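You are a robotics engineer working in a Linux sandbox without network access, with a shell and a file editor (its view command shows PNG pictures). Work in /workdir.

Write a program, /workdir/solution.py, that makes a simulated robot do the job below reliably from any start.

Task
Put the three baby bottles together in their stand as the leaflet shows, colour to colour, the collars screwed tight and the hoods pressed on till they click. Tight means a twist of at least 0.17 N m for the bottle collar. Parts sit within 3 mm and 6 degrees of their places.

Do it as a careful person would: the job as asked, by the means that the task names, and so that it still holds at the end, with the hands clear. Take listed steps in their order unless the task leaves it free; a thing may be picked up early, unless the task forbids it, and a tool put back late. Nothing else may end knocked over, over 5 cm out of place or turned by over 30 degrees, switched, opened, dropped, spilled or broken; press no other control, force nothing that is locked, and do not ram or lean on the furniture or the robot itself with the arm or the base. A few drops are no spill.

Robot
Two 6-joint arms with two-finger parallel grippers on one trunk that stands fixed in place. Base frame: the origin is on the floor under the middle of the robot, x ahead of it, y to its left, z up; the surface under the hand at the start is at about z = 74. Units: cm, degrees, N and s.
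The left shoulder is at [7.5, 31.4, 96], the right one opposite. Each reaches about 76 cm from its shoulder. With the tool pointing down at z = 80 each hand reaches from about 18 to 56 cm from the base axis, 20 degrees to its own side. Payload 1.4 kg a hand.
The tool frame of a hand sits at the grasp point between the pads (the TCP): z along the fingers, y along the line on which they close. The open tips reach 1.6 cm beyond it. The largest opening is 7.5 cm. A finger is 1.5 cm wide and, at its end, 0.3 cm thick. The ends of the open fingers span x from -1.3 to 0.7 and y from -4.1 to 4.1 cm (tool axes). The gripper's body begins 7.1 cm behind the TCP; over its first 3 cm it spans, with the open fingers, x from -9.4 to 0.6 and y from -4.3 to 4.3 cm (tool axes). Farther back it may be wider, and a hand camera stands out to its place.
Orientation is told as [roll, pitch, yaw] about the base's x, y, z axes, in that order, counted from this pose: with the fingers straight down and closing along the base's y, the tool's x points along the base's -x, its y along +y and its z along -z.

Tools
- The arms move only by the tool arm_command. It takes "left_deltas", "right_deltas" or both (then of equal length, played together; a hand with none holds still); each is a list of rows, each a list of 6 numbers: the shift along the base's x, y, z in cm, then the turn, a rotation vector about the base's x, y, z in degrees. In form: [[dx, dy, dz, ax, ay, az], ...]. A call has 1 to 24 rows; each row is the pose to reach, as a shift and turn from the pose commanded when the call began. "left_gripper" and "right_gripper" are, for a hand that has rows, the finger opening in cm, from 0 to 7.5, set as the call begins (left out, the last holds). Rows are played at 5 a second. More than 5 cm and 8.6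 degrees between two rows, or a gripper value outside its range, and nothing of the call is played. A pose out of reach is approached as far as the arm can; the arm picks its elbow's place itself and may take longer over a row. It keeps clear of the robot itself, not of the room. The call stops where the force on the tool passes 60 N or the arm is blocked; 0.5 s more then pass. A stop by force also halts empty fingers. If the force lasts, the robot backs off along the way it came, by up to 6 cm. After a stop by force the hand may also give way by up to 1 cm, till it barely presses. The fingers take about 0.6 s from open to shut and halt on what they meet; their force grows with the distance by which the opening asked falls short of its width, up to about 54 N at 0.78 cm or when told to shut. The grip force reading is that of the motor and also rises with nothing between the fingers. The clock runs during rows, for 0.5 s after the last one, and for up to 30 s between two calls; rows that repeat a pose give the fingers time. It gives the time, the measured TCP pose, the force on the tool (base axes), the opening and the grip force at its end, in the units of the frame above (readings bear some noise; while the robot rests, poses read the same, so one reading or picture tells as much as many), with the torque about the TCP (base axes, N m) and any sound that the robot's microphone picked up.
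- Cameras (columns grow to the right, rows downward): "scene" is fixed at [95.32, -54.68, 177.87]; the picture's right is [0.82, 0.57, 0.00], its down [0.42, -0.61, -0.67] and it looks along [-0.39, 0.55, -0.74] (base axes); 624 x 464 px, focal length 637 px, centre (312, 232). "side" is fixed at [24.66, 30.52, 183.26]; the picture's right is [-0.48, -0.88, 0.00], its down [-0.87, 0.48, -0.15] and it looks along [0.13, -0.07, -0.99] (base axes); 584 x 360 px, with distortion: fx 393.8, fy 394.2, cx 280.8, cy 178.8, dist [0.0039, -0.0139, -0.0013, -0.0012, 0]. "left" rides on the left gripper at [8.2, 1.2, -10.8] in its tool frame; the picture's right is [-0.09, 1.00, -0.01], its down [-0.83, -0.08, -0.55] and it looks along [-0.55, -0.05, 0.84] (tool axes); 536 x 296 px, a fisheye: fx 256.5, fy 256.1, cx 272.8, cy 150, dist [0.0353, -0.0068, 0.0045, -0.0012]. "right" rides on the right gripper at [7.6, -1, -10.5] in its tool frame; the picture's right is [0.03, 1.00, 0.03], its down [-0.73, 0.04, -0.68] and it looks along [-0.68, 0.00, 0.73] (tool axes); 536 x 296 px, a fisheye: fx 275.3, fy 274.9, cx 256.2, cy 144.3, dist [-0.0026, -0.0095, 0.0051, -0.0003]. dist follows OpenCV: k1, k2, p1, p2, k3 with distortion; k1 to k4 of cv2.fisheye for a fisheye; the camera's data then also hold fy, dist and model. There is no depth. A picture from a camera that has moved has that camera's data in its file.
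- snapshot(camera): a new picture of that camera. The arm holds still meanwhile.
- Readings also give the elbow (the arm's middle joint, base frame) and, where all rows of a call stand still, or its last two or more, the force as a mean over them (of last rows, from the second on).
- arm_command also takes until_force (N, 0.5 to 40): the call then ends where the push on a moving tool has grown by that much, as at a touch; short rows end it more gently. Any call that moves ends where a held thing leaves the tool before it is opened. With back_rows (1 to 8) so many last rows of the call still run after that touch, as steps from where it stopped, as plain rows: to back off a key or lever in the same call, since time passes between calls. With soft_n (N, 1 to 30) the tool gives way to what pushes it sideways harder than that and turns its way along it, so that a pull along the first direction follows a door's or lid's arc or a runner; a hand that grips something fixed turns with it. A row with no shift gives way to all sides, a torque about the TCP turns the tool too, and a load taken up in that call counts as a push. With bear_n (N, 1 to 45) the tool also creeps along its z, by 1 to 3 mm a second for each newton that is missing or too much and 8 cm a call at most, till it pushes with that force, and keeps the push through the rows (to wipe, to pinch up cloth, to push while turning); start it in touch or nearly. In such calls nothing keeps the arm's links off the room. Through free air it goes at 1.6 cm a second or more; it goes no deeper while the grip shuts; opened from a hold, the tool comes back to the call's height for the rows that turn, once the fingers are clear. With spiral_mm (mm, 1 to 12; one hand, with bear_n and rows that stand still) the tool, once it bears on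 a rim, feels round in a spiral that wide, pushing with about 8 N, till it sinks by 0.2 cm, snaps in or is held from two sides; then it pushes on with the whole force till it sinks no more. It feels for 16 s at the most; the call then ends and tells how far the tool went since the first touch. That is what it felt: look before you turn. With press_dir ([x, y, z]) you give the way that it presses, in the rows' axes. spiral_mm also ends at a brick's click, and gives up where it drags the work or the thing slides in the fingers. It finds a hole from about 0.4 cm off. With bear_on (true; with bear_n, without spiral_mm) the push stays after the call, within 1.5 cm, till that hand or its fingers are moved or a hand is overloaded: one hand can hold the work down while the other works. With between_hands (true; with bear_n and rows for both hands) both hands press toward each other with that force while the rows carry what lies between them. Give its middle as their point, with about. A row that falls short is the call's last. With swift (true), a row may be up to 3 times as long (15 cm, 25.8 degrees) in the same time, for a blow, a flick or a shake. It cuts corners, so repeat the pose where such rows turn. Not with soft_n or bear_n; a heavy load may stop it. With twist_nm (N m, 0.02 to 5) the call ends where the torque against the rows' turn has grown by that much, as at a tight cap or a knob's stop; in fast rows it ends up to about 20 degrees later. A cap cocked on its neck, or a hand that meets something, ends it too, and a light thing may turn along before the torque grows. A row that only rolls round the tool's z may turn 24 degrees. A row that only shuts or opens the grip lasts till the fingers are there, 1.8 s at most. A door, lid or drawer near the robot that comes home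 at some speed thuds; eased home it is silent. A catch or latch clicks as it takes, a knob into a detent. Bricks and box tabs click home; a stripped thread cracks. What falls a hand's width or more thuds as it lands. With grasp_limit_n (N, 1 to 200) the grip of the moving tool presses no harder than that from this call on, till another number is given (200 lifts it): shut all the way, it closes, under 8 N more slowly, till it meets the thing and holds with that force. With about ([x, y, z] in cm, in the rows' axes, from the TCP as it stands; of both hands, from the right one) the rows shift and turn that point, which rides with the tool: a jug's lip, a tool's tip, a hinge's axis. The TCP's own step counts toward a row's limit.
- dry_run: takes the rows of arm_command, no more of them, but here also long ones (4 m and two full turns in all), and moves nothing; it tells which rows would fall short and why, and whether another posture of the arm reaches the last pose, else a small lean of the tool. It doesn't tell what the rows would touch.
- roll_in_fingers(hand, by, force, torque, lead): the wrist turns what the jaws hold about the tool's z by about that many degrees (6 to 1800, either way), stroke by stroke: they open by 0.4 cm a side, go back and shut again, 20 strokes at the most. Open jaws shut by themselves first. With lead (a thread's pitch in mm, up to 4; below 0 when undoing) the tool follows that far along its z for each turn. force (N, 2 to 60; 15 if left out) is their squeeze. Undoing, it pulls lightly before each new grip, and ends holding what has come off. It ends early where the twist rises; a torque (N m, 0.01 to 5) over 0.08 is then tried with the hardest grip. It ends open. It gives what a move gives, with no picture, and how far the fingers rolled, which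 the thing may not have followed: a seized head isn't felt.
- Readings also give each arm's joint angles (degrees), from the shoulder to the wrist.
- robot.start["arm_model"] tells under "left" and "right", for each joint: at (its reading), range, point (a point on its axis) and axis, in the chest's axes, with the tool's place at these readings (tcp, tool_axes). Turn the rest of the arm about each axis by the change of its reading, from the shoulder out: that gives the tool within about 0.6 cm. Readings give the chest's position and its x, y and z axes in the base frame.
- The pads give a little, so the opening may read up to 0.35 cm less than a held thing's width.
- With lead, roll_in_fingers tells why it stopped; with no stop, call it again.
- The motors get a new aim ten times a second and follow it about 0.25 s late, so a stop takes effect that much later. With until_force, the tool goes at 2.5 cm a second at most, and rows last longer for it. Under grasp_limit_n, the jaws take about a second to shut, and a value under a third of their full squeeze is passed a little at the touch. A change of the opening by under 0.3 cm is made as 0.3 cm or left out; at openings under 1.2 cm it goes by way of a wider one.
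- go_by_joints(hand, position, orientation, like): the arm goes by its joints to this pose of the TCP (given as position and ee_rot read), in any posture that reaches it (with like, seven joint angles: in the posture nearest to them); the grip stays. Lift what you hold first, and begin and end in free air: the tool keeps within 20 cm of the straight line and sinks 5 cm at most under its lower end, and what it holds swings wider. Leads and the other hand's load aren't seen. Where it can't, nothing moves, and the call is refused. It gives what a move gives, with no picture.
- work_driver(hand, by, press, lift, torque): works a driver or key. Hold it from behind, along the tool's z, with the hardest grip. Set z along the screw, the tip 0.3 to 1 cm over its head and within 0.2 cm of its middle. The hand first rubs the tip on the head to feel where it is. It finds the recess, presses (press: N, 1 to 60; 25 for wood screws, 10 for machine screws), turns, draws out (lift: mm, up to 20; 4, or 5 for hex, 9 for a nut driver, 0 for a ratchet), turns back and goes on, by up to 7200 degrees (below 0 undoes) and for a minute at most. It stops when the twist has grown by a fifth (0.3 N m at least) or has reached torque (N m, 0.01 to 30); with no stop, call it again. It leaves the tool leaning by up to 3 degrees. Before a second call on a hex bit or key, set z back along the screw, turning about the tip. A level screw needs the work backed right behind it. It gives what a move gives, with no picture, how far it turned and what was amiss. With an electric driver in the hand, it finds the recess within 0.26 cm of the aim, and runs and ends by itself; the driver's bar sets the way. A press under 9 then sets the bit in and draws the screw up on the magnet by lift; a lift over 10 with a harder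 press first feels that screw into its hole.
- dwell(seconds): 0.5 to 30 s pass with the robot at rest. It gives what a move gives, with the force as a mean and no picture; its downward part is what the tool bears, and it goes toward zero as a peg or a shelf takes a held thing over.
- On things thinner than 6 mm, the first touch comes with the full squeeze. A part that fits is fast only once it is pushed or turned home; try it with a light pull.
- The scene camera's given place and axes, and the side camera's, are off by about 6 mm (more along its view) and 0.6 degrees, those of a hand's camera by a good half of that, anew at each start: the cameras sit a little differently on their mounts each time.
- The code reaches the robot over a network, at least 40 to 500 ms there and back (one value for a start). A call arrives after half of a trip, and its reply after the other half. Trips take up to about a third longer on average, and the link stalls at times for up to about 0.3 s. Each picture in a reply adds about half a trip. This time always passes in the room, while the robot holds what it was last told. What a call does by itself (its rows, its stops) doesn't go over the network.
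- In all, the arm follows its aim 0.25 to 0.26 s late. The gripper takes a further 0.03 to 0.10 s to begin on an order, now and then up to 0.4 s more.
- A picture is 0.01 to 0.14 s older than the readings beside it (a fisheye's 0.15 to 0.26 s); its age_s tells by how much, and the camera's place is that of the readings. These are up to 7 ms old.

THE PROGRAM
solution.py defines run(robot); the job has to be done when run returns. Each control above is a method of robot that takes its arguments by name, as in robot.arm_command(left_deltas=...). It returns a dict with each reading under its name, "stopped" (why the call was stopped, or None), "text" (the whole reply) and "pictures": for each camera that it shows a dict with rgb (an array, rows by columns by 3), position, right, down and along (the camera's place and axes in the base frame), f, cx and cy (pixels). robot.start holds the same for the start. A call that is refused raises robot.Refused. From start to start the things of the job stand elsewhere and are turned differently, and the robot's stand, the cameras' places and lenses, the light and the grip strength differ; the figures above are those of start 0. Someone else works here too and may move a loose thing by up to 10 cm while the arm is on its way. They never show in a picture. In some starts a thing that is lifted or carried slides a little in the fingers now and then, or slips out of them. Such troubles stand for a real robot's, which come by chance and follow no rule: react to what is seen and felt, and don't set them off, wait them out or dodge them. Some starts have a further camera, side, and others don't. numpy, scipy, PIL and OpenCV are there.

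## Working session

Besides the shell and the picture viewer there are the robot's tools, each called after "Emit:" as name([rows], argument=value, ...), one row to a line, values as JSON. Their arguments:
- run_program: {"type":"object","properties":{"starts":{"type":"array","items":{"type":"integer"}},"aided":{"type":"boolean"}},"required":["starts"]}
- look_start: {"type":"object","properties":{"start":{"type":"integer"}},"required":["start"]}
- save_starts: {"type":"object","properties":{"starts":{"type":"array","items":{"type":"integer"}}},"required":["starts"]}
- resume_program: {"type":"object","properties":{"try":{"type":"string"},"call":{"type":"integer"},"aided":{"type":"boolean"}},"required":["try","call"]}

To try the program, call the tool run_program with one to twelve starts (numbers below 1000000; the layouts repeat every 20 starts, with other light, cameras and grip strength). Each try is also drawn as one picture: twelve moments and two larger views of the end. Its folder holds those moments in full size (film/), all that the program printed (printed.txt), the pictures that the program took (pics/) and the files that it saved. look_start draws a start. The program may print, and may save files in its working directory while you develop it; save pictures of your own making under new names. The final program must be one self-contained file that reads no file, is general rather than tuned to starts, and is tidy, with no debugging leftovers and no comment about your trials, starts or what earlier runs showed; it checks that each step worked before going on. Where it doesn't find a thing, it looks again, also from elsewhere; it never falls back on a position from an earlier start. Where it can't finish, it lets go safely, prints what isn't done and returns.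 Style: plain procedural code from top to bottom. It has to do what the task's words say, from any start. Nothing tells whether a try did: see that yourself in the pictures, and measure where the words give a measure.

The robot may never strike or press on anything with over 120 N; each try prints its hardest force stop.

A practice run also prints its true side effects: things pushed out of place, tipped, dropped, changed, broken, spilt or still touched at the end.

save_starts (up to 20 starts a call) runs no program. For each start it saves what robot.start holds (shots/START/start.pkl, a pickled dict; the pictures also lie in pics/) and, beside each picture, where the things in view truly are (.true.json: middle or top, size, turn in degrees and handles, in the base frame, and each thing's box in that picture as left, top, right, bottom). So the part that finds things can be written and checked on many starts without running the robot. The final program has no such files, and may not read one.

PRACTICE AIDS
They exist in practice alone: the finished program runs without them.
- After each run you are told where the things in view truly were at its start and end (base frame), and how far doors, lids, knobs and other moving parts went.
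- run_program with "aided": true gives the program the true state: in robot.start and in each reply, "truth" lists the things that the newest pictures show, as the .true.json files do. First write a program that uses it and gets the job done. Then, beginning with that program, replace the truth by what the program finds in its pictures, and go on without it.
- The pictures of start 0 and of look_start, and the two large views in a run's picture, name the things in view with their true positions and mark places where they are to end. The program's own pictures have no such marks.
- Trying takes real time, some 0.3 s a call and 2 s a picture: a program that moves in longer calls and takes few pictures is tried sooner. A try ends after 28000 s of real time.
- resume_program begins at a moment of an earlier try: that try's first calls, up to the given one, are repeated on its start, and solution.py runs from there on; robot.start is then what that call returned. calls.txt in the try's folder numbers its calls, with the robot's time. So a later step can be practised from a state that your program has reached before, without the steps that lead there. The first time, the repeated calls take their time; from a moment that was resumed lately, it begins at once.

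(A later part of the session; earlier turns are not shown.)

```bash
cd /workdir && cat src/f_plan.py src/h_job.py
```

```text
# ================================================================ keeping clear

def world_pose(thing):
    """A thing's origin and axes in the table frame, whether or not it is held."""
    if thing["holder"] is None:
        return thing["at"], thing["axes"]
    point, axes = hand_pose(thing["holder"])
    return point + axes @ thing["at"], axes @ thing["axes"]


def held_by(hand):
    return [thing for thing in THINGS if thing["holder"] == hand]


def among(thing, things):
    return any(thing is other for other in things)


def hand_points(hand, opening):
    """Points all over the fingers, the gripper's body and the camera, in the tool frame."""
    depths = np.array([1.55, 0.8, 0, -0.8, -1.6, -2.6, -3.7, -4.9, -6.15])
    sections = zip(depths, *(np.interp(-depths, -FINGER[:, 0], FINGER[:, k]) for k in (1, 2, 3)))
    fingers = [[x, side * (opening / 2 + y), z] for z, far, *faces in sections
               for x in np.linspace(far, FINGER_BACK, int(3 - 0.6 * far)) for y in faces for side in (-1, 1)]
    body = itertools.product(np.linspace(-9.4, FINGER_BACK, 7), np.linspace(-4.5, 4.5, 7), [-7])
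    wrist = itertools.product(np.linspace(-9.4, FINGER_BACK, 5), (-5.5, -2, 2, 5.5), (-9.5, -12))
    camera = ARM[hand]["mount"][0] + list(itertools.product((-4, -1.5, 1.7), (-1.7, 1.7), (-2, 1.2)))
    return np.vstack([fingers, list(body), list(wrist), camera])


def load_points(hand):
    """Points all over what the hand holds, in the tool frame."""
    rings = [thing["at"] + circle(radius, height, 9)[0] @ thing["axes"].T
             for thing in held_by(hand) for radius, bottom, top in SOLID[thing["kind"]]
             for height in np.arange(bottom, top, 2.0)]
    return np.vstack(rings + [np.zeros((0, 3))])


def hand_boxes(hand):
    """The room that a hand takes up, as boxes."""
    pose, camera = hand_pose(hand), ARM[hand]["mount"][0]
    return [(*pose, camera - 2, camera + 2), (*pose, np.array([-9.4, -6, -22]), np.array([FINGER_BACK, 6, -4])),
            (*pose, np.array([-5, -4.8, -4]), np.array([FINGER_BACK, 4.8, FINGER[0, 0]]))]


def distances(hand, cloud, ignore=(), boxes=()):
    """How far points in the table frame are from the boxes and from the parts that the hand doesn't hold."""
    least = np.full(cloud.shape[:-1], np.inf)
    for origin, axes, low, high in [*BOXES.values(), *((np.zeros(3), np.eye(3), *box) for box in BODY), *boxes]:
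        local = (cloud - origin) @ axes
        least = np.minimum(least, np.maximum(low - local, local - high).max(-1))
    for thing in THINGS:
        if thing["shown"] and thing["kind"] in SOLID and thing["holder"] != hand and not among(thing, ignore):
            origin, axes = world_pose(thing)
            x, y, z = np.moveaxis((cloud - origin) @ axes, -1, 0)
            for radius, bottom, top in SOLID[thing["kind"]]:
                least = np.minimum(least, np.max([np.hypot(x, y) - radius, bottom - z, z - top], axis=0))
    return least


def room(hand, poses, points, ignore=(), boxes=()):
    """For each pose, the least gap around points that ride on the hand.

    The fingertips may come closer to what lies below them than the rest may.
    """
    cloud = np.array([point + points @ axes.T for point, axes in poses])
    cloud[..., 2] += np.clip(points[:, 2] - 0.4, 0, 1.1) * (points[:, 2] <= FINGER[0, 0])
    return np.minimum(distances(hand, cloud, ignore, boxes), cloud[..., 2]).min(1)


def raised(hand, pose, height, least_pull):
    """The pose lifted to a height and drawn toward the shoulder, farther if the reach demands it."""
    point, axes = np.r_[pose[0][:2], max(pose[0][2], height)], pose[1]
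    inward = unit((SHOULDER[hand] - point) * [1, 1, 0])
    for pull in range(least_pull, 22, 2):
        if joints_for(hand, point + pull * inward, axes) is not None:
            return point + pull * inward, axes
    return pose


def travel(hand, point, axes, opening=None):
    """Go to a pose in free air by the lowest way that keeps clear of everything."""
    arm, start, goal = ARM[hand], hand_pose(hand), (point, axes)
    points = np.vstack([hand_points(hand, max(opening or 0, jaw_width(hand))), load_points(hand)])
    ways = []
    for pull, height in itertools.product((0, 10), (0, 9, 13, 17, 20, 23, 26, 29, 32)):
        first, last = raised(hand, start, height, pull), raised(hand, goal, height, pull)
        up, down = line_joints(hand, start, first, 3.0), line_joints(hand, last, goal, 3.0)
        over = joints_for(hand, *last)
        if down is None or over is None:
            continue
        up = up or [arm["q"]]
        path = up + in_rows(hand, [over], 4.0, up[-1]) + down
        poses = [true_hand(hand, arm["cal"], q, weight_torques(hand, q), 0.0)
                 for q in [arm["q"]] + in_rows(hand, path, 1.5, arm["q"])]
        gaps = room(hand, poses, points, boxes=hand_boxes(OTHER[hand]))
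        track = np.array([pose[0][:2] for pose in poses])
        wanted = np.min([gaps[end] - 0.2 + 0.4 * np.linalg.norm(track - track[end], axis=1)
                         for end in (0, -1)], axis=0)
        ways.append(((gaps - np.minimum(wanted, 1.8)).min(), path))
        if ways[-1][0] >= 0:
            break
    spare, path = max(ways, key=lambda way: way[0], default=(-np.inf, None))
    if spare < -1.0:
        raise Trouble("the %s hand has no clear way" % hand)
    follow(hand, path, opening)


def high_pose(hand, swivel, reach, pitch, twist, height=23):
    point = SHOULDER[hand] * [1, 1, 0] + about(2, np.radians(swivel)) @ [reach, 0, height]
    return point, tool_axes(*np.radians([swivel + twist, pitch]))


def park(hand):
    """Take a hand out of the other one's way."""
    point, axes = high_pose(hand, *PARK[hand])
    if np.linalg.norm(hand_pose(hand)[0] - point) > 4:
        travel(hand, point, axes)


# ================================================================ choosing poses

def swing(start, end):
    """The smallest rotation that takes one direction to another."""
    normal = np.cross(start, end)
    return turn(unit(normal) * np.arctan2(np.linalg.norm(normal), start @ end))


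def hand_yaw(hand):
    axes = hand_pose(hand)[1]
    return np.arctan2(-axes[0, 1], axes[1, 1])


def grasp_pose(thing, yaw, pitch):
    """The hand's pose that has the fingertips at their height on a part."""
    axes, along = tool_axes(yaw, pitch), thing["axes"][:, 2]
    corners = np.array([[x, 0, FINGER[0, 0]] for x in (FINGER[0, 1], FINGER_BACK)])
    drop = -((corners - PAD) @ axes.T @ along).min()
    return thing["at"] + (GRIP[thing["kind"]][0] + drop) * along - axes @ PAD, axes


def grip_of(thing, pose):
    """How a thing that stands free would sit in a hand at this pose."""
    return {"kind": thing["kind"], "at": (thing["at"] - pose[0]) @ pose[1], "axes": pose[1].T @ thing["axes"]}


def grip_pitch(grip):
    """The hand's pitch that has the held part upright."""
    return np.arctan2(-grip["axes"][0, 2], -grip["axes"][2, 2])


def carry_pose(grip, at, yaw):
    """The hand's pose that has the held part upright at this place."""
    axes = tool_axes(yaw, grip_pitch(grip))
    axes = swing(axes @ grip["axes"][:, 2], UP) @ axes
    return at - axes @ grip["at"], axes


def pose_cost(hand, pose, lift, points, ignore):
    """How awkward it is to work at a pose and rise from it; infinite if it can't be done."""
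    ends = [pose, (pose[0] + lift * UP, pose[1])]
    joints = [joints_for(hand, *end, 0.1) for end in ends]
    if any(q is None for q in joints):
        return np.inf
    gap = room(hand, ends, points, ignore).min()
    if gap < 0.3:
        return np.inf
    stretch = max(0, np.radians(55) - min(q[2] for q in joints))
    return abs(joints[0][4]) + abs(joints[0][5]) + 30 * stretch ** 2 + 4 * max(0, 1.3 - gap)


def yaw_costs(hand, grip, at, lift, ignore=()):
    """The hand's yaws around a place, and the cost of having the held part there at each."""
    yaws = bearing(hand, at) + np.radians(np.arange(-105, 106, 15))
    points = hand_points(hand, GRIP[grip["kind"]][2])
    return yaws, np.array([pose_cost(hand, carry_pose(grip, at, yaw), lift, points, ignore) for yaw in yaws])


def widest_sweep(yaws, costs):
    """The ends of the longest unbroken run of easy yaws."""
    runs = [[yaw for yaw, _ in run] for easy, run in
            itertools.groupby(zip(yaws, costs), lambda pair: pair[1] < min(costs.min() + 1.3, 99)) if easy]
    best = max(runs, key=len, default=[0])
    return best[0], best[-1]


def tried(yaws, earlier):
    """A cost on the yaws that lie near those of earlier attempts."""
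    return sum(np.exp(-((yaws - yaw) / 0.35) ** 2) for yaw in earlier)


def grasps(hand, thing, most_pitch, ignore=()):
    """The ways to take a thing: for each pitch the cost, the best yaw and that pitch."""
    points = hand_points(hand, GRIP[thing["kind"]][2])
    yaws = bearing(hand, thing["at"]) + np.radians(np.arange(-105, 106, 15))
    found = []
    for pitch in np.radians(np.arange(-10, most_pitch + 1, 4)):
        costs = np.array([pose_cost(hand, grasp_pose(thing, yaw, pitch), lift_height(thing), points, [thing, *ignore])
                          for yaw in yaws]) + tried(yaws, thing["grasp_yaws"])
        if costs.min() < np.inf:
            found.append((costs.min() + 5 * abs(pitch - np.radians(10)) + 3 * (pitch < 0.1), yaws[costs.argmin()], pitch))
    return found


def easy_to_take(hands, thing, most_pitch):
    """Whether one of the hands can still take a thing once the bottles are in the stand."""
    BOXES["bottles"] = (*BOXES["stand"][:2], np.array([-11, -2.6, 0]), np.array([11, 2.6, 18]))
    easy = any(grasps(hand, thing, most_pitch) for hand in hands)
    del BOXES["bottles"]
    return easy


def lift_height(thing):
    """How far the hand goes straight down to take a thing, and straight up with it."""
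    return {"bottle": 6.5, "vent": 9.8, "teat": 4.5, "collar": 3.5, "hood": 5.0}[thing["kind"]]


# ================================================================ the job

def survey():
    """Pictures of the table from the high poses of both hands, swung a little differently each time."""
    aside = (0, 7, -7, 3, -3, 10, -10)[LINK["surveys"] % 7]
    LINK["surveys"] += 1
    shots = []
    for hand in HANDS:
        park(OTHER[hand])
        for swivel, *rest in SURVEY[hand]:
            pose = high_pose(hand, swivel + aside, *rest)
            if joints_for(hand, *pose) is not None:
                travel(hand, *pose, None if held_by(hand) else 7.5)
                shots.append(take_shot(hand))
    return shots


def find_all():
    """Look over the table till the place of every thing is known, three times at the most."""
    if not placed_parts():
        the_stand()["shown"] = False
    for _ in range(3):
        shots = survey()
        for thing, votes in zip(THINGS, review(shots)):
            if votes <= 0 and among(thing, loose_parts()) and not thing["holder"]:
                thing["shown"] = False
        find_lost(shots)
        if not lost_things():
            return
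    if not the_stand()["shown"]:
        raise Trouble("the stand cannot be found")


def next_part(kind, colour):
    """The part of that kind for a bottle; of the teats, which are all alike, the one at hand or the nearest."""
    fitting = [thing for thing in STACKS[colour] + loose_parts() if thing["kind"] == kind and thing["colour"] in (colour, "tan")]
    return min(fitting, key=lambda thing: (not among(thing, STACKS[colour]), not thing["holder"], not thing.get("crooked"),
                                           np.linalg.norm(thing["at"] - SHOULDER["left"])))


def fit_collar(collar, colour):
    if among(collar, STACKS[colour]):
        _, _, pitch = min(grasps("left", collar, MOST_PITCH["collar"], STACKS[colour]), default=(0, 0, 0.5))
        grip = grip_of(collar, grasp_pose(collar, 0, pitch))
        reach_for("left", collar, widest_sweep(*seat_yaws(collar, grip, colour))[1], pitch)
        high = stroke(collar, colour)
    else:
        fetch(collar, colour)
        high = start_thread(collar, colour)
    screw_down(collar, colour, high)
    lift_by_collar(collar, colour)
    tighten(collar, colour)


def fit_part(kind, colour):
    """Do one of the leaflet's steps for one bottle, from wherever an earlier go at it has left off."""
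    thing, clicks = next_part(kind, colour), LINK["clicks"]
    if kind == "collar":
        return fit_collar(thing, colour)
    if kind != "hood" or not among(thing, STACKS[colour]):
        fetch(thing, colour)
        lower(thing, colour)
        if kind == "hood":
            press_till_click((3, 7, 12, 17, 22), clicks)
            if LINK["clicks"] == clicks:
                check_down(thing, STUCK[kind])
        let_go(thing, colour)
        check_seated(thing, colour)
    if kind == "hood" and LINK["clicks"] == clicks:
        press_home(thing, colour, clicks)
    DONE.add((kind, colour))


def free_hands():
    """See what the hands hold, and get the empty ones open and up."""
    for hand in HANDS:
        if held_by(hand):
            check_hold(hand, held_by(hand)[0])
        elif hand_pose(hand)[0][2] < 21:
            set_jaws(hand, ARM[hand]["open"])
            travel(hand, *raised(hand, hand_pose(hand), 22, 0))


def steps_left():
    return [(kind, colour) for kind in SEAT for colour in COLOURS if (kind, colour) not in DONE]


def work():
    """Go on with the job from the present state of things."""
    free_hands()
    if not the_stand()["shown"] or not any(thing["holder"] or thing.get("crooked") for thing in THINGS):
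        find_all()
    for hand in HANDS:
        if held_by(hand) and not among(next_part(*steps_left()[0]), held_by(hand)):
            put_down(hand, held_by(hand)[0])
    if not placed_parts() and not any(thing["holder"] for thing in THINGS):
        clear_behind_stand()
    while steps_left():
        fit_part(*steps_left()[0])


def withdraw(hand):
    """Set down whatever a hand still holds, and take it clear."""
    for _ in range(4):
        try:
            for thing in held_by(hand)[:1]:
                put_down(hand, next((each for each in held_by(hand) if each["kind"] == "bottle"), thing))
            return park(hand)
        except (Trouble, LINK["robot"].Refused) as trouble:
            print("The %s hand is not clear: %s." % (hand, trouble))


def run(robot):
    begin(robot)
    for hand in HANDS:
        observe_fingers(take_shot(hand))
    failed = []
    while steps_left() and failed.count(steps_left()[0]) < 9:
        try:
            work()
        except (Trouble, robot.Refused) as trouble:
            print("Trying again: %s." % trouble)
            failed += steps_left()[:1]
    for hand in HANDS:
        withdraw(hand)
    for kind, colour in steps_left():
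        print("Not done: the %s of the %s bottle." % (kind, colour))
```

```bash
cd /workdir && cat src/g_work.py
```

```text
# ================================================================ taking and setting down

def name(thing):
    return "the %s %s" % (thing["colour"], thing["kind"])


def the_stand():
    return next(thing for thing in THINGS if thing["kind"] == "stand")


def placed_parts():
    return [thing for stack in STACKS.values() for thing in stack]


def loose_parts():
    return [thing for thing in THINGS if thing["kind"] != "stand" and not among(thing, placed_parts())]


def rides(thing):
    """Whether a part is on a bottle, and so goes wherever that goes."""
    return thing["kind"] != "bottle" and among(thing, placed_parts())


def lost_things():
    return [thing for thing in THINGS if not thing["shown"] and not rides(thing)]


def seat(colour, kind):
    """Where a part belongs: over the hole of that colour, in line with the parts already there."""
    stand = the_stand()
    hole = stand["at"] + stand["axes"][:, 0] * stand["holes"][colour]
    below = [thing for thing in STACKS[colour] if not thing["holder"] and kind not in ("bottle", thing["kind"])]
    tops = [thing["at"] + thing["axes"][:, 2] * (SEAT["vent"] - SEAT[thing["kind"]]) for thing in below]
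    centre = hole if not tops else np.mean(tops[1:], axis=0) if kind == "collar" else tops[-1]
    return np.r_[centre[:2], SEAT[kind]]


def over_seat(thing):
    return world_pose(thing)[0][2] - SEAT[thing["kind"]]


def restack(colour):
    """Take the parts of a hole to stand upright in it again, wherever its play has left them."""
    stack, hole = STACKS[colour], seat(colour, "bottle")
    for thing in stack:
        raised_by = max(0, 0.42 - thing.get("turned", THREAD) * THREAD_LEAD)
        put_thing(thing, np.r_[hole[:2], SEAT[thing["kind"]] + raised_by], np.eye(3),
                  [0.05, 0.05, 0.12 if raised_by else 0.05, 0.008, 0.008, 0])
    loosen(stack, hole, [0.13, 0.13, 0.02, 0.006, 0.006, 0])
    loosen([the_stand()] + placed_parts(), the_stand()["at"], [0.05, 0.05, 0, 0, 0, 0.003])


def note_grip(hand, thing):
    """From now on a part rides with the hand, whose jaws have centred it."""
    grip = grip_of(thing, hand_pose(hand))
    along = grip["axes"][:, 2]
    put_thing(thing, grip["at"] * [1, 0, 1], swing(along, unit(along * [1, 0, 1])) @ grip["axes"],
              [0.1, 0.08, 0.1, 0.012, 0.02, 0.012], hand)
    thing.update(usual=0.75, width=0)


def take_hold(hand, thing, yaw, pitch):
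    """From close by: put the open jaws around a part and shut them on it."""
    _, width, _, force = GRIP[thing["kind"]]
    go(hand, *grasp_pose(thing, yaw, pitch), speed=1.5)
    look(hand)
    if thing["seen"] is False and not thing.get("crooked"):
        raise Trouble("%s is not between the jaws" % name(thing))
    settle(hand, *grasp_pose(thing, yaw, pitch), 0.15)
    set_jaws(hand, 0, force)
    thing["crooked"] = False
    if not 0.5 * width < jaw_width(hand) < width + 0.4:
        raise Trouble("the jaws did not shut on %s" % name(thing))
    note_grip(hand, thing)
    if not still_held(hand, thing):
        thing.update(holder=None, shown=False)
        raise Trouble("%s is not in the jaws" % name(thing))


def still_held(hand, thing):
    """Look at what the hand holds, and find it anew if it has slid in the fingers."""
    if jaw_width(hand) < EMPTY:
        return False
    if thing["kind"] in SOFT and abs(jaw_width(hand) - thing["width"]) > 0.15:
        thing.update(width=jaw_width(hand), softness=0.05,
                     squash=np.clip((jaw_width(hand) + 0.08) / GRIP[thing["kind"]][1], 0.65, 0.98))
    loosen(held_by(hand), PAD, [0.01, 0.01, 0.03, 0.002, 0.005, 0], grip_axes(thing))
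    shot = look(hand)
    there = (thing["seen"] and thing["match"] > thing["usual"] - 0.1) or find_in_hand(shot, thing) or thing["seen"]
    thing["usual"] = thing["match"]
    return there


def leave_crooked(thing, colour):
    """Take a part to lie somehow on its place, from where it has to be picked up again."""
    put_thing(thing, seat(colour, thing["kind"]) + 0.3 * UP, np.eye(3), [0.2, 0.2, 0.2, 0.01, 0.01, 0])
    thing["crooked"] = True


def check_hold(hand, thing):
    """Make sure that a part is still held. If it has slipped out, it is lost, or it lies on the place below."""
    if still_held(hand, thing) or jaw_width(hand) > EMPTY:
        return
    for each in held_by(hand):
        at = world_pose(each)[0]
        each.update(holder=None, shown=False)
        for colour in [] if rides(each) else COLOURS:
            if np.linalg.norm((at - seat(colour, "bottle"))[:2]) < 1.3:
                leave_crooked(each, colour)
    raise Trouble("%s has slipped out" % name(thing))


def reach_for(hand, thing, yaw, pitch):
    """Go to a part, see that it and its neighbours are still there, and take hold of it."""
    park(OTHER[hand])
    thing["grasp_yaws"].append(yaw)
    point, axes = grasp_pose(thing, yaw, pitch)
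    back = (6.5 if thing["kind"] == "bottle" else 4.5) * unit(UP - axes[:, 2])
    ARM[hand]["open"] = GRIP[thing["kind"]][2]
    travel(hand, point + back, axes, ARM[hand]["open"])
    look(hand)
    for other in [] if thing.get("crooked") else [thing] + loose_parts():
        if other["seen"] is False and np.linalg.norm(other["at"] - thing["at"]) < 16:
            raise Trouble("%s is not where it was" % name(other))
    point, axes = grasp_pose(thing, yaw, pitch)
    settle(hand, point + back, axes, 0.35)
    take_hold(hand, thing, yaw, pitch)


def pick(hand, thing, yaw, pitch):
    reach_for(hand, thing, yaw, pitch)
    rise(hand, lift_height(thing))
    check_hold(hand, thing)
    thing["grasp_yaws"] = []


def put_down(hand, thing):
    """Stand the held part on a free spot of the table that the left hand reaches with ease."""
    spots = np.array([[x, y, 0.0] for x in range(29, 48, 2) for y in range(-16, 32, 2)])
    free = distances(hand, spots + UP)
    costs = (np.maximum(np.linalg.norm((spots - SHOULDER["left"])[:, :2], axis=1) - 44, 0) / 3
             + np.maximum(7 - free, 0) + np.linalg.norm(spots - world_pose(thing)[0], axis=1) / 30)
    costs += sum(2 * (np.linalg.norm(spots - spot, axis=1) < 3) for spot in thing["spots"])
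    choices = []
    for k in [k for k in np.argsort(costs) if free[k] > 3.8][:30]:
        yaws, hand_costs = yaw_costs(hand, thing, spots[k], lift_height(thing))
        choices.append((costs[k] + hand_costs.min(), k, yaws[hand_costs.argmin()]))
    for cost, k, yaw in sorted(choices):
        if cost < np.inf and easy_to_take(["left"], {**thing, "at": spots[k], "axes": np.eye(3)}, 22):
            break
    else:
        raise Trouble("there is no free spot for %s" % name(thing))
    thing["spots"].append(spots[k])
    travel(hand, *carry_pose(thing, spots[k] + 2.5 * UP, yaw))
    check_hold(hand, thing)
    go(hand, *carry_pose(thing, spots[k], yaw), speed=1.0)
    at = world_pose(thing)[0]
    set_jaws(hand, GRIP[thing["kind"]][2])
    put_thing(thing, at * [1, 1, 0], np.eye(3), [0.2, 0.2, 0.01, 0.002, 0.002, 0])
    rise(hand, lift_height(thing))
    look(hand)


def bring_nearer(thing):
    choices = [(*grasp, hand) for hand in HANDS for grasp in grasps(hand, thing, 54)]
    if not choices:
        raise Trouble("%s is out of reach" % name(thing))
    _, yaw, pitch, hand = min(choices)
    pick(hand, thing, yaw, pitch)
    put_down(hand, thing)


def clear_behind_stand():
    """Bring nearer the small parts that the bottles would be in the way of."""
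    for thing in THINGS:
        if thing["shown"] and thing["kind"] in ("teat", "collar", "hood") and not easy_to_take(HANDS, thing, 46):
            bring_nearer(thing)


def seat_yaws(thing, grip, colour):
    """The left hand's yaws and their costs for putting a part in its place in this grip."""
    return yaw_costs("left", grip, seat(colour, thing["kind"]), WAY_DOWN[thing["kind"]][0], STACKS[colour] + [thing])


def fetch(thing, colour):
    """Get a part into the left hand, in a grip with which it can go to its place."""
    kind = thing["kind"]
    if not thing["shown"]:
        raise Trouble("%s cannot be found" % name(thing))
    if thing["holder"] == "left" and seat_yaws(thing, thing, colour)[1].min() < np.inf:
        return
    if thing["holder"]:
        put_down(thing["holder"], thing)
    for _ in range(3):
        choices = []
        for cost, yaw, pitch in grasps("left", thing, MOST_PITCH[kind]):
            yaws, costs = seat_yaws(thing, grip_of(thing, grasp_pose(thing, yaw, pitch)), colour)
            if kind == "collar":
                cost += 3 * max(0, 1.6 - np.ptp(widest_sweep(yaws, costs)))
            choices.append((cost + costs.min(), yaw, pitch))
        cost, yaw, pitch = min(choices, default=(np.inf, 0, 0))
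        if cost < np.inf:
            return pick("left", thing, yaw, pitch)
        bring_nearer(thing)
    raise Trouble("%s cannot be brought within reach" % name(thing))


def lower(thing, colour):
    """Carry the left hand's part over its place and bring it down, lining it up on the way."""
    kind = thing["kind"]
    first, centred, entered, last = WAY_DOWN[kind]
    yaws, costs = seat_yaws(thing, thing, colour)
    if costs.min() == np.inf:
        raise Trouble("%s cannot go to its place in this grip" % name(thing))
    yaw = yaws[np.argmin(costs + 0.6 * tried(yaws, thing["seat_yaws"]))]
    ahead = ASIDE[len(thing["seat_yaws"]) % len(ASIDE)]
    thing["seat_yaws"].append(yaw)

    def pose(height):
        return carry_pose(thing, seat(colour, kind) + about(2, yaw) @ [ahead, 0, height], yaw)

    if kind != "bottle":
        restack(colour)
    travel("left", *pose(first))
    check_hold("left", thing)
    if not placed_parts() and the_stand()["match"] < 0.7 and len(thing["seat_yaws"]) < 3:
        the_stand()["shown"] = False
        raise Trouble("the stand is not where it was")
    if kind == "collar" and not STACKS[colour][-1]["seen"]:
        check_seated(STACKS[colour][-1], colour)
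        go("left", *pose(first))
    settle("left", *pose(first), 0.25, thing["at"])
    go("left", *swung_up("left", *pose(centred + 0.3), 0.6), speed=1.2)
    for count in range(4):
        check_hold("left", thing)
        point, axes = swung_up("left", *pose(centred), 0.6)
        if count and np.linalg.norm((point + axes @ thing["at"] - world_pose(thing)[0]) * [1, 1, 0.5]) < 0.12:
            break
        settle("left", point, axes, 0.08, thing["at"])
    try:
        if kind == "teat":
            set_jaws("left", ROUND_TEAT)
        settle("left", *swung_up("left", *pose(centred), entered - centred), 0.11, thing["at"], SHOULDER_ONLY)
    except Trouble:
        if kind != "teat":  # held so lightly, a teat may drop the last few millimetres
            raise
    if last < entered:
        go("left", *pose(last), speed=0.7)
    if kind in ("bottle", "vent"):
        check_hold("left", thing)
    if kind in ("bottle", "vent", "collar"):
        check_down(thing, STUCK[kind])


def check_down(thing, highest):
    """If the left hand's part has met a rim on its way down, take it up again."""
    if over_seat(thing) > highest:
        rise("left", WAY_DOWN[thing["kind"]][0] - over_seat(thing))
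        raise Trouble("%s does not go down" % name(thing))


def let_go(thing, colour):
    """Open the left hand on a part that is in its place."""
    set_jaws("left", GRIP[thing["kind"]][2])
    if not among(thing, STACKS[colour]):
        STACKS[colour].append(thing)
    restack(colour)


def check_seated(thing, colour):
    """Rise from a part that was let go, and see whether it sits as it should; if not, it counts as loose again."""
    top = STACKS[colour][-1]
    for height in (min(lift_height(thing) + 1, 6.5), 1.5, -3):
        rise("left", height)
        loosen([top], top["at"], [0.1, 0.1, 0.05, 0.04, 0.04, 0])
        look("left")
        sits = (top["seen"] and np.abs(top["at"] - seat(colour, top["kind"])).max() < 0.4
                and top["axes"][2, 2] > np.cos(np.radians(7)))
        restack(colour)
        if sits:
            thing["seat_yaws"] = []
            return
    if thing is top:
        STACKS[colour].pop()
        DONE.discard((thing["kind"], colour))
        leave_crooked(thing, colour)
    raise Trouble("%s does not sit in its place" % name(thing))


# ================================================================ collars and hoods

def stroke(collar, colour):
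    """Turn the held collar clockwise as far as the hand can, bearing down on it. Gives the yaw to start from again."""
    at = np.r_[seat(colour, "collar")[:2], world_pose(collar)[0][2]]
    low, high = widest_sweep(*yaw_costs("left", collar, at, 0, STACKS[colour]))
    path = [joints_for("left", *carry_pose(collar, at, yaw)) for yaw in np.arange(hand_yaw("left"), low, -np.radians(6))]
    path = list(itertools.takewhile(lambda q: q is not None, path))
    play_aims("left", in_rows("left", [bearing_down("left", q, 8) for q in path], 2.0))
    press("left", 0)
    collar["turned"] += 6 * len(path)
    return high


def start_thread(collar, colour):
    """Bring the held collar onto its bottle and turn it till it has sunk over the neck."""
    collar["turned"] = 0
    lower(collar, colour)
    high = stroke(collar, colour)
    check_down(collar, STUCK_AFTER_STROKE)
    STACKS[colour].append(collar)
    return high


def screw_down(collar, colour, high):
    """Run the held collar down its thread, stroke by stroke, till the bottle turns with it."""
    for _ in range(18):
        if collar["turned"] > THREAD:
            return
        at, pitch = np.r_[seat(colour, "collar")[:2], world_pose(collar)[0][2]], grip_pitch(collar)
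        back = [joints_for("left", *carry_pose(collar, at, yaw)) for yaw in np.arange(hand_yaw("left"), high, np.radians(7))]
        let_go(collar, colour)
        follow("left", [q for q in back if q is not None])
        take_hold("left", collar, high, pitch)
        high = stroke(collar, colour)
    raise Trouble("%s does not take its thread" % name(collar))


def brace_pose(foot):
    """The right hand's pose, level, with its jaws deep around a bottle whose foot is here."""
    axes = tool_axes(bearing("right", foot), np.pi / 2)
    return foot + 3.5 * UP + 0.3 * axes[:, 2], axes


def meeting_place(bottle):
    """Where both hands can work on the bottle in the left one: its foot, and the left hand's sweep."""
    points, choices = hand_points("right", 7.5), []
    for foot in map(np.array, itertools.product(range(26, 42, 3), range(6, 34, 4), (10.0, 13.0, 16.0))):
        point, axes = brace_pose(foot)
        cost = sum(pose_cost("right", (point - back * axes[:, 2], axes), 0, points, held_by("left")) for back in (0, 7))
        if cost < np.inf and distances("left", foot[None])[0] > 5:
            choices.append((cost + np.linalg.norm(foot - [30, 20, 10]) / 10, len(choices), foot))
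    for _, _, foot in sorted(choices):
        low, high = widest_sweep(*yaw_costs("left", bottle, foot, 0))
        if high - low > 1.0:
            return foot, low, high
    raise Trouble("there is no room for both hands at %s" % name(bottle))


def twist(bottle, low):
    """Turn the left hand about the bottle in short steps. True once the twist is that of a tight collar."""
    point, axes = hand_pose("left")
    centre, along = world_pose(bottle)
    angle, most, felt = 0, hand_yaw("left") - low, 0
    while angle < most:
        angle += np.radians(3.5 if felt < 0.25 else 1.2)
        spin = turn(-angle * along[:, 2])
        q = joints_for("left", centre + spin @ (point - centre), spin @ axes)
        if q is None:
            break
        play_aims("left", in_rows("left", [q] * 3, 2.0))
        felt = wrench("left")[5]
        if felt > TIGHT:
            take_reading(LINK["robot"].dwell(seconds=1.0))
            if wrench("left")[5] > TIGHT - 0.08:
                return True
    return False


def lift_by_collar(collar, colour):
    """Lift a bottle out of its hole by the collar that the left hand holds."""
    stack = STACKS[colour]
    for thing in stack[:3]:
        put_thing(thing, collar["at"] + collar["axes"][:, 2] * (SEAT[thing["kind"]] - SEAT["collar"]),
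                  collar["axes"], [0.03, 0.03, 0.05, 0.003, 0.003, 0.003], "left")
    loosen(stack, PAD, [0.03, 0.03, 0.03, 0.02, 0.02, 0.02])
    DONE.discard(("bottle", colour))
    rise("left", WAY_DOWN["bottle"][0])
    check_hold("left", collar)
    if not still_held("left", stack[0]):
        stack.pop()
        restack(colour)
        DONE.add(("bottle", colour))
        raise Trouble("%s has not taken its thread" % name(collar))


def tighten(collar, colour):
    """The bottle spins in its hole, so the right hand holds it in the air against the left one's twist."""
    bottle = STACKS[colour][0]
    foot, low, high = meeting_place(bottle)
    travel("left", *carry_pose(bottle, foot, high))
    check_hold("left", bottle)
    go("left", *carry_pose(bottle, foot, high), within=0.2, lever=bottle["at"])
    point, axes = brace_pose(world_pose(bottle)[0])
    travel("right", point - 7 * axes[:, 2], axes, 7.5)
    settle("right", point - 7 * axes[:, 2], axes, 0.2)
    try:
        go("right", point, axes, speed=1.5, within=0.15)
        for _ in range(7):
            set_jaws("right", 0, 35)
            if not 3.9 < jaw_width("right") < 5.4:
                raise Trouble("the right hand did not shut on %s" % name(bottle))
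            tight = twist(bottle, low)
            press("left", 0)
            if tight:
                DONE.add(("collar", colour))
                return
            set_jaws("right", 7.5)
            back = [joints_for("left", *carry_pose(bottle, foot, yaw)) for yaw in np.arange(hand_yaw("left"), high, 0.12)]
            follow("left", [q for q in back if q is not None])
        raise Trouble("%s did not come tight" % name(collar))
    finally:
        set_jaws("right", 7.5)
        go("right", point - 7 * axes[:, 2], axes, speed=2.0)
        park("right")
        loosen(STACKS[colour], PAD, [0.05, 0.03, 0.05, 0.02, 0.03, 0.02])


def press_till_click(forces, clicks):
    """Press with one force after another, till there is a new click or the hand finds nothing to press on."""
    lowest = hand_pose("left")[0][2] - 1.5
    for force in forces:
        if LINK["clicks"] == clicks and hand_pose("left")[0][2] > lowest - 0.03 * force:
            press("left", force)
    press("left", 0)


def press_home(hood, colour, clicks):
    """Press on the hood's top with the fingertips, harder and harder, till it clicks."""
    top, tip, points = hood["at"] + PROFILE["hood"][-1, 1] * UP, np.array([0.5, 0, FINGER[0, 0]]), hand_points("left", 2.0)
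    poses = [(top - axes @ tip, axes) for axes in
             (tool_axes(bearing("left", top), pitch) for pitch in np.radians(np.arange(10, 50, 4)))]
    costs = [pose_cost("left", pose, 2, points, STACKS[colour]) + k / 3 for k, pose in enumerate(poses)]
    point, axes = poses[np.argmin(costs)]
    travel("left", point + 1.2 * UP, axes)
    set_jaws("left", 2.0)
    go("left", point + 0.3 * UP, axes, within=0.12)
    press_till_click((4, 8, 13, 18, 24, 30, 36, 42, 48, 54), clicks)
    go("left", point + 2 * UP, axes, speed=1.0)
    set_jaws("left", GRIP["hood"][2])
    restack(colour)
    if LINK["clicks"] == clicks:
        raise Trouble("%s did not click" % name(hood))
```

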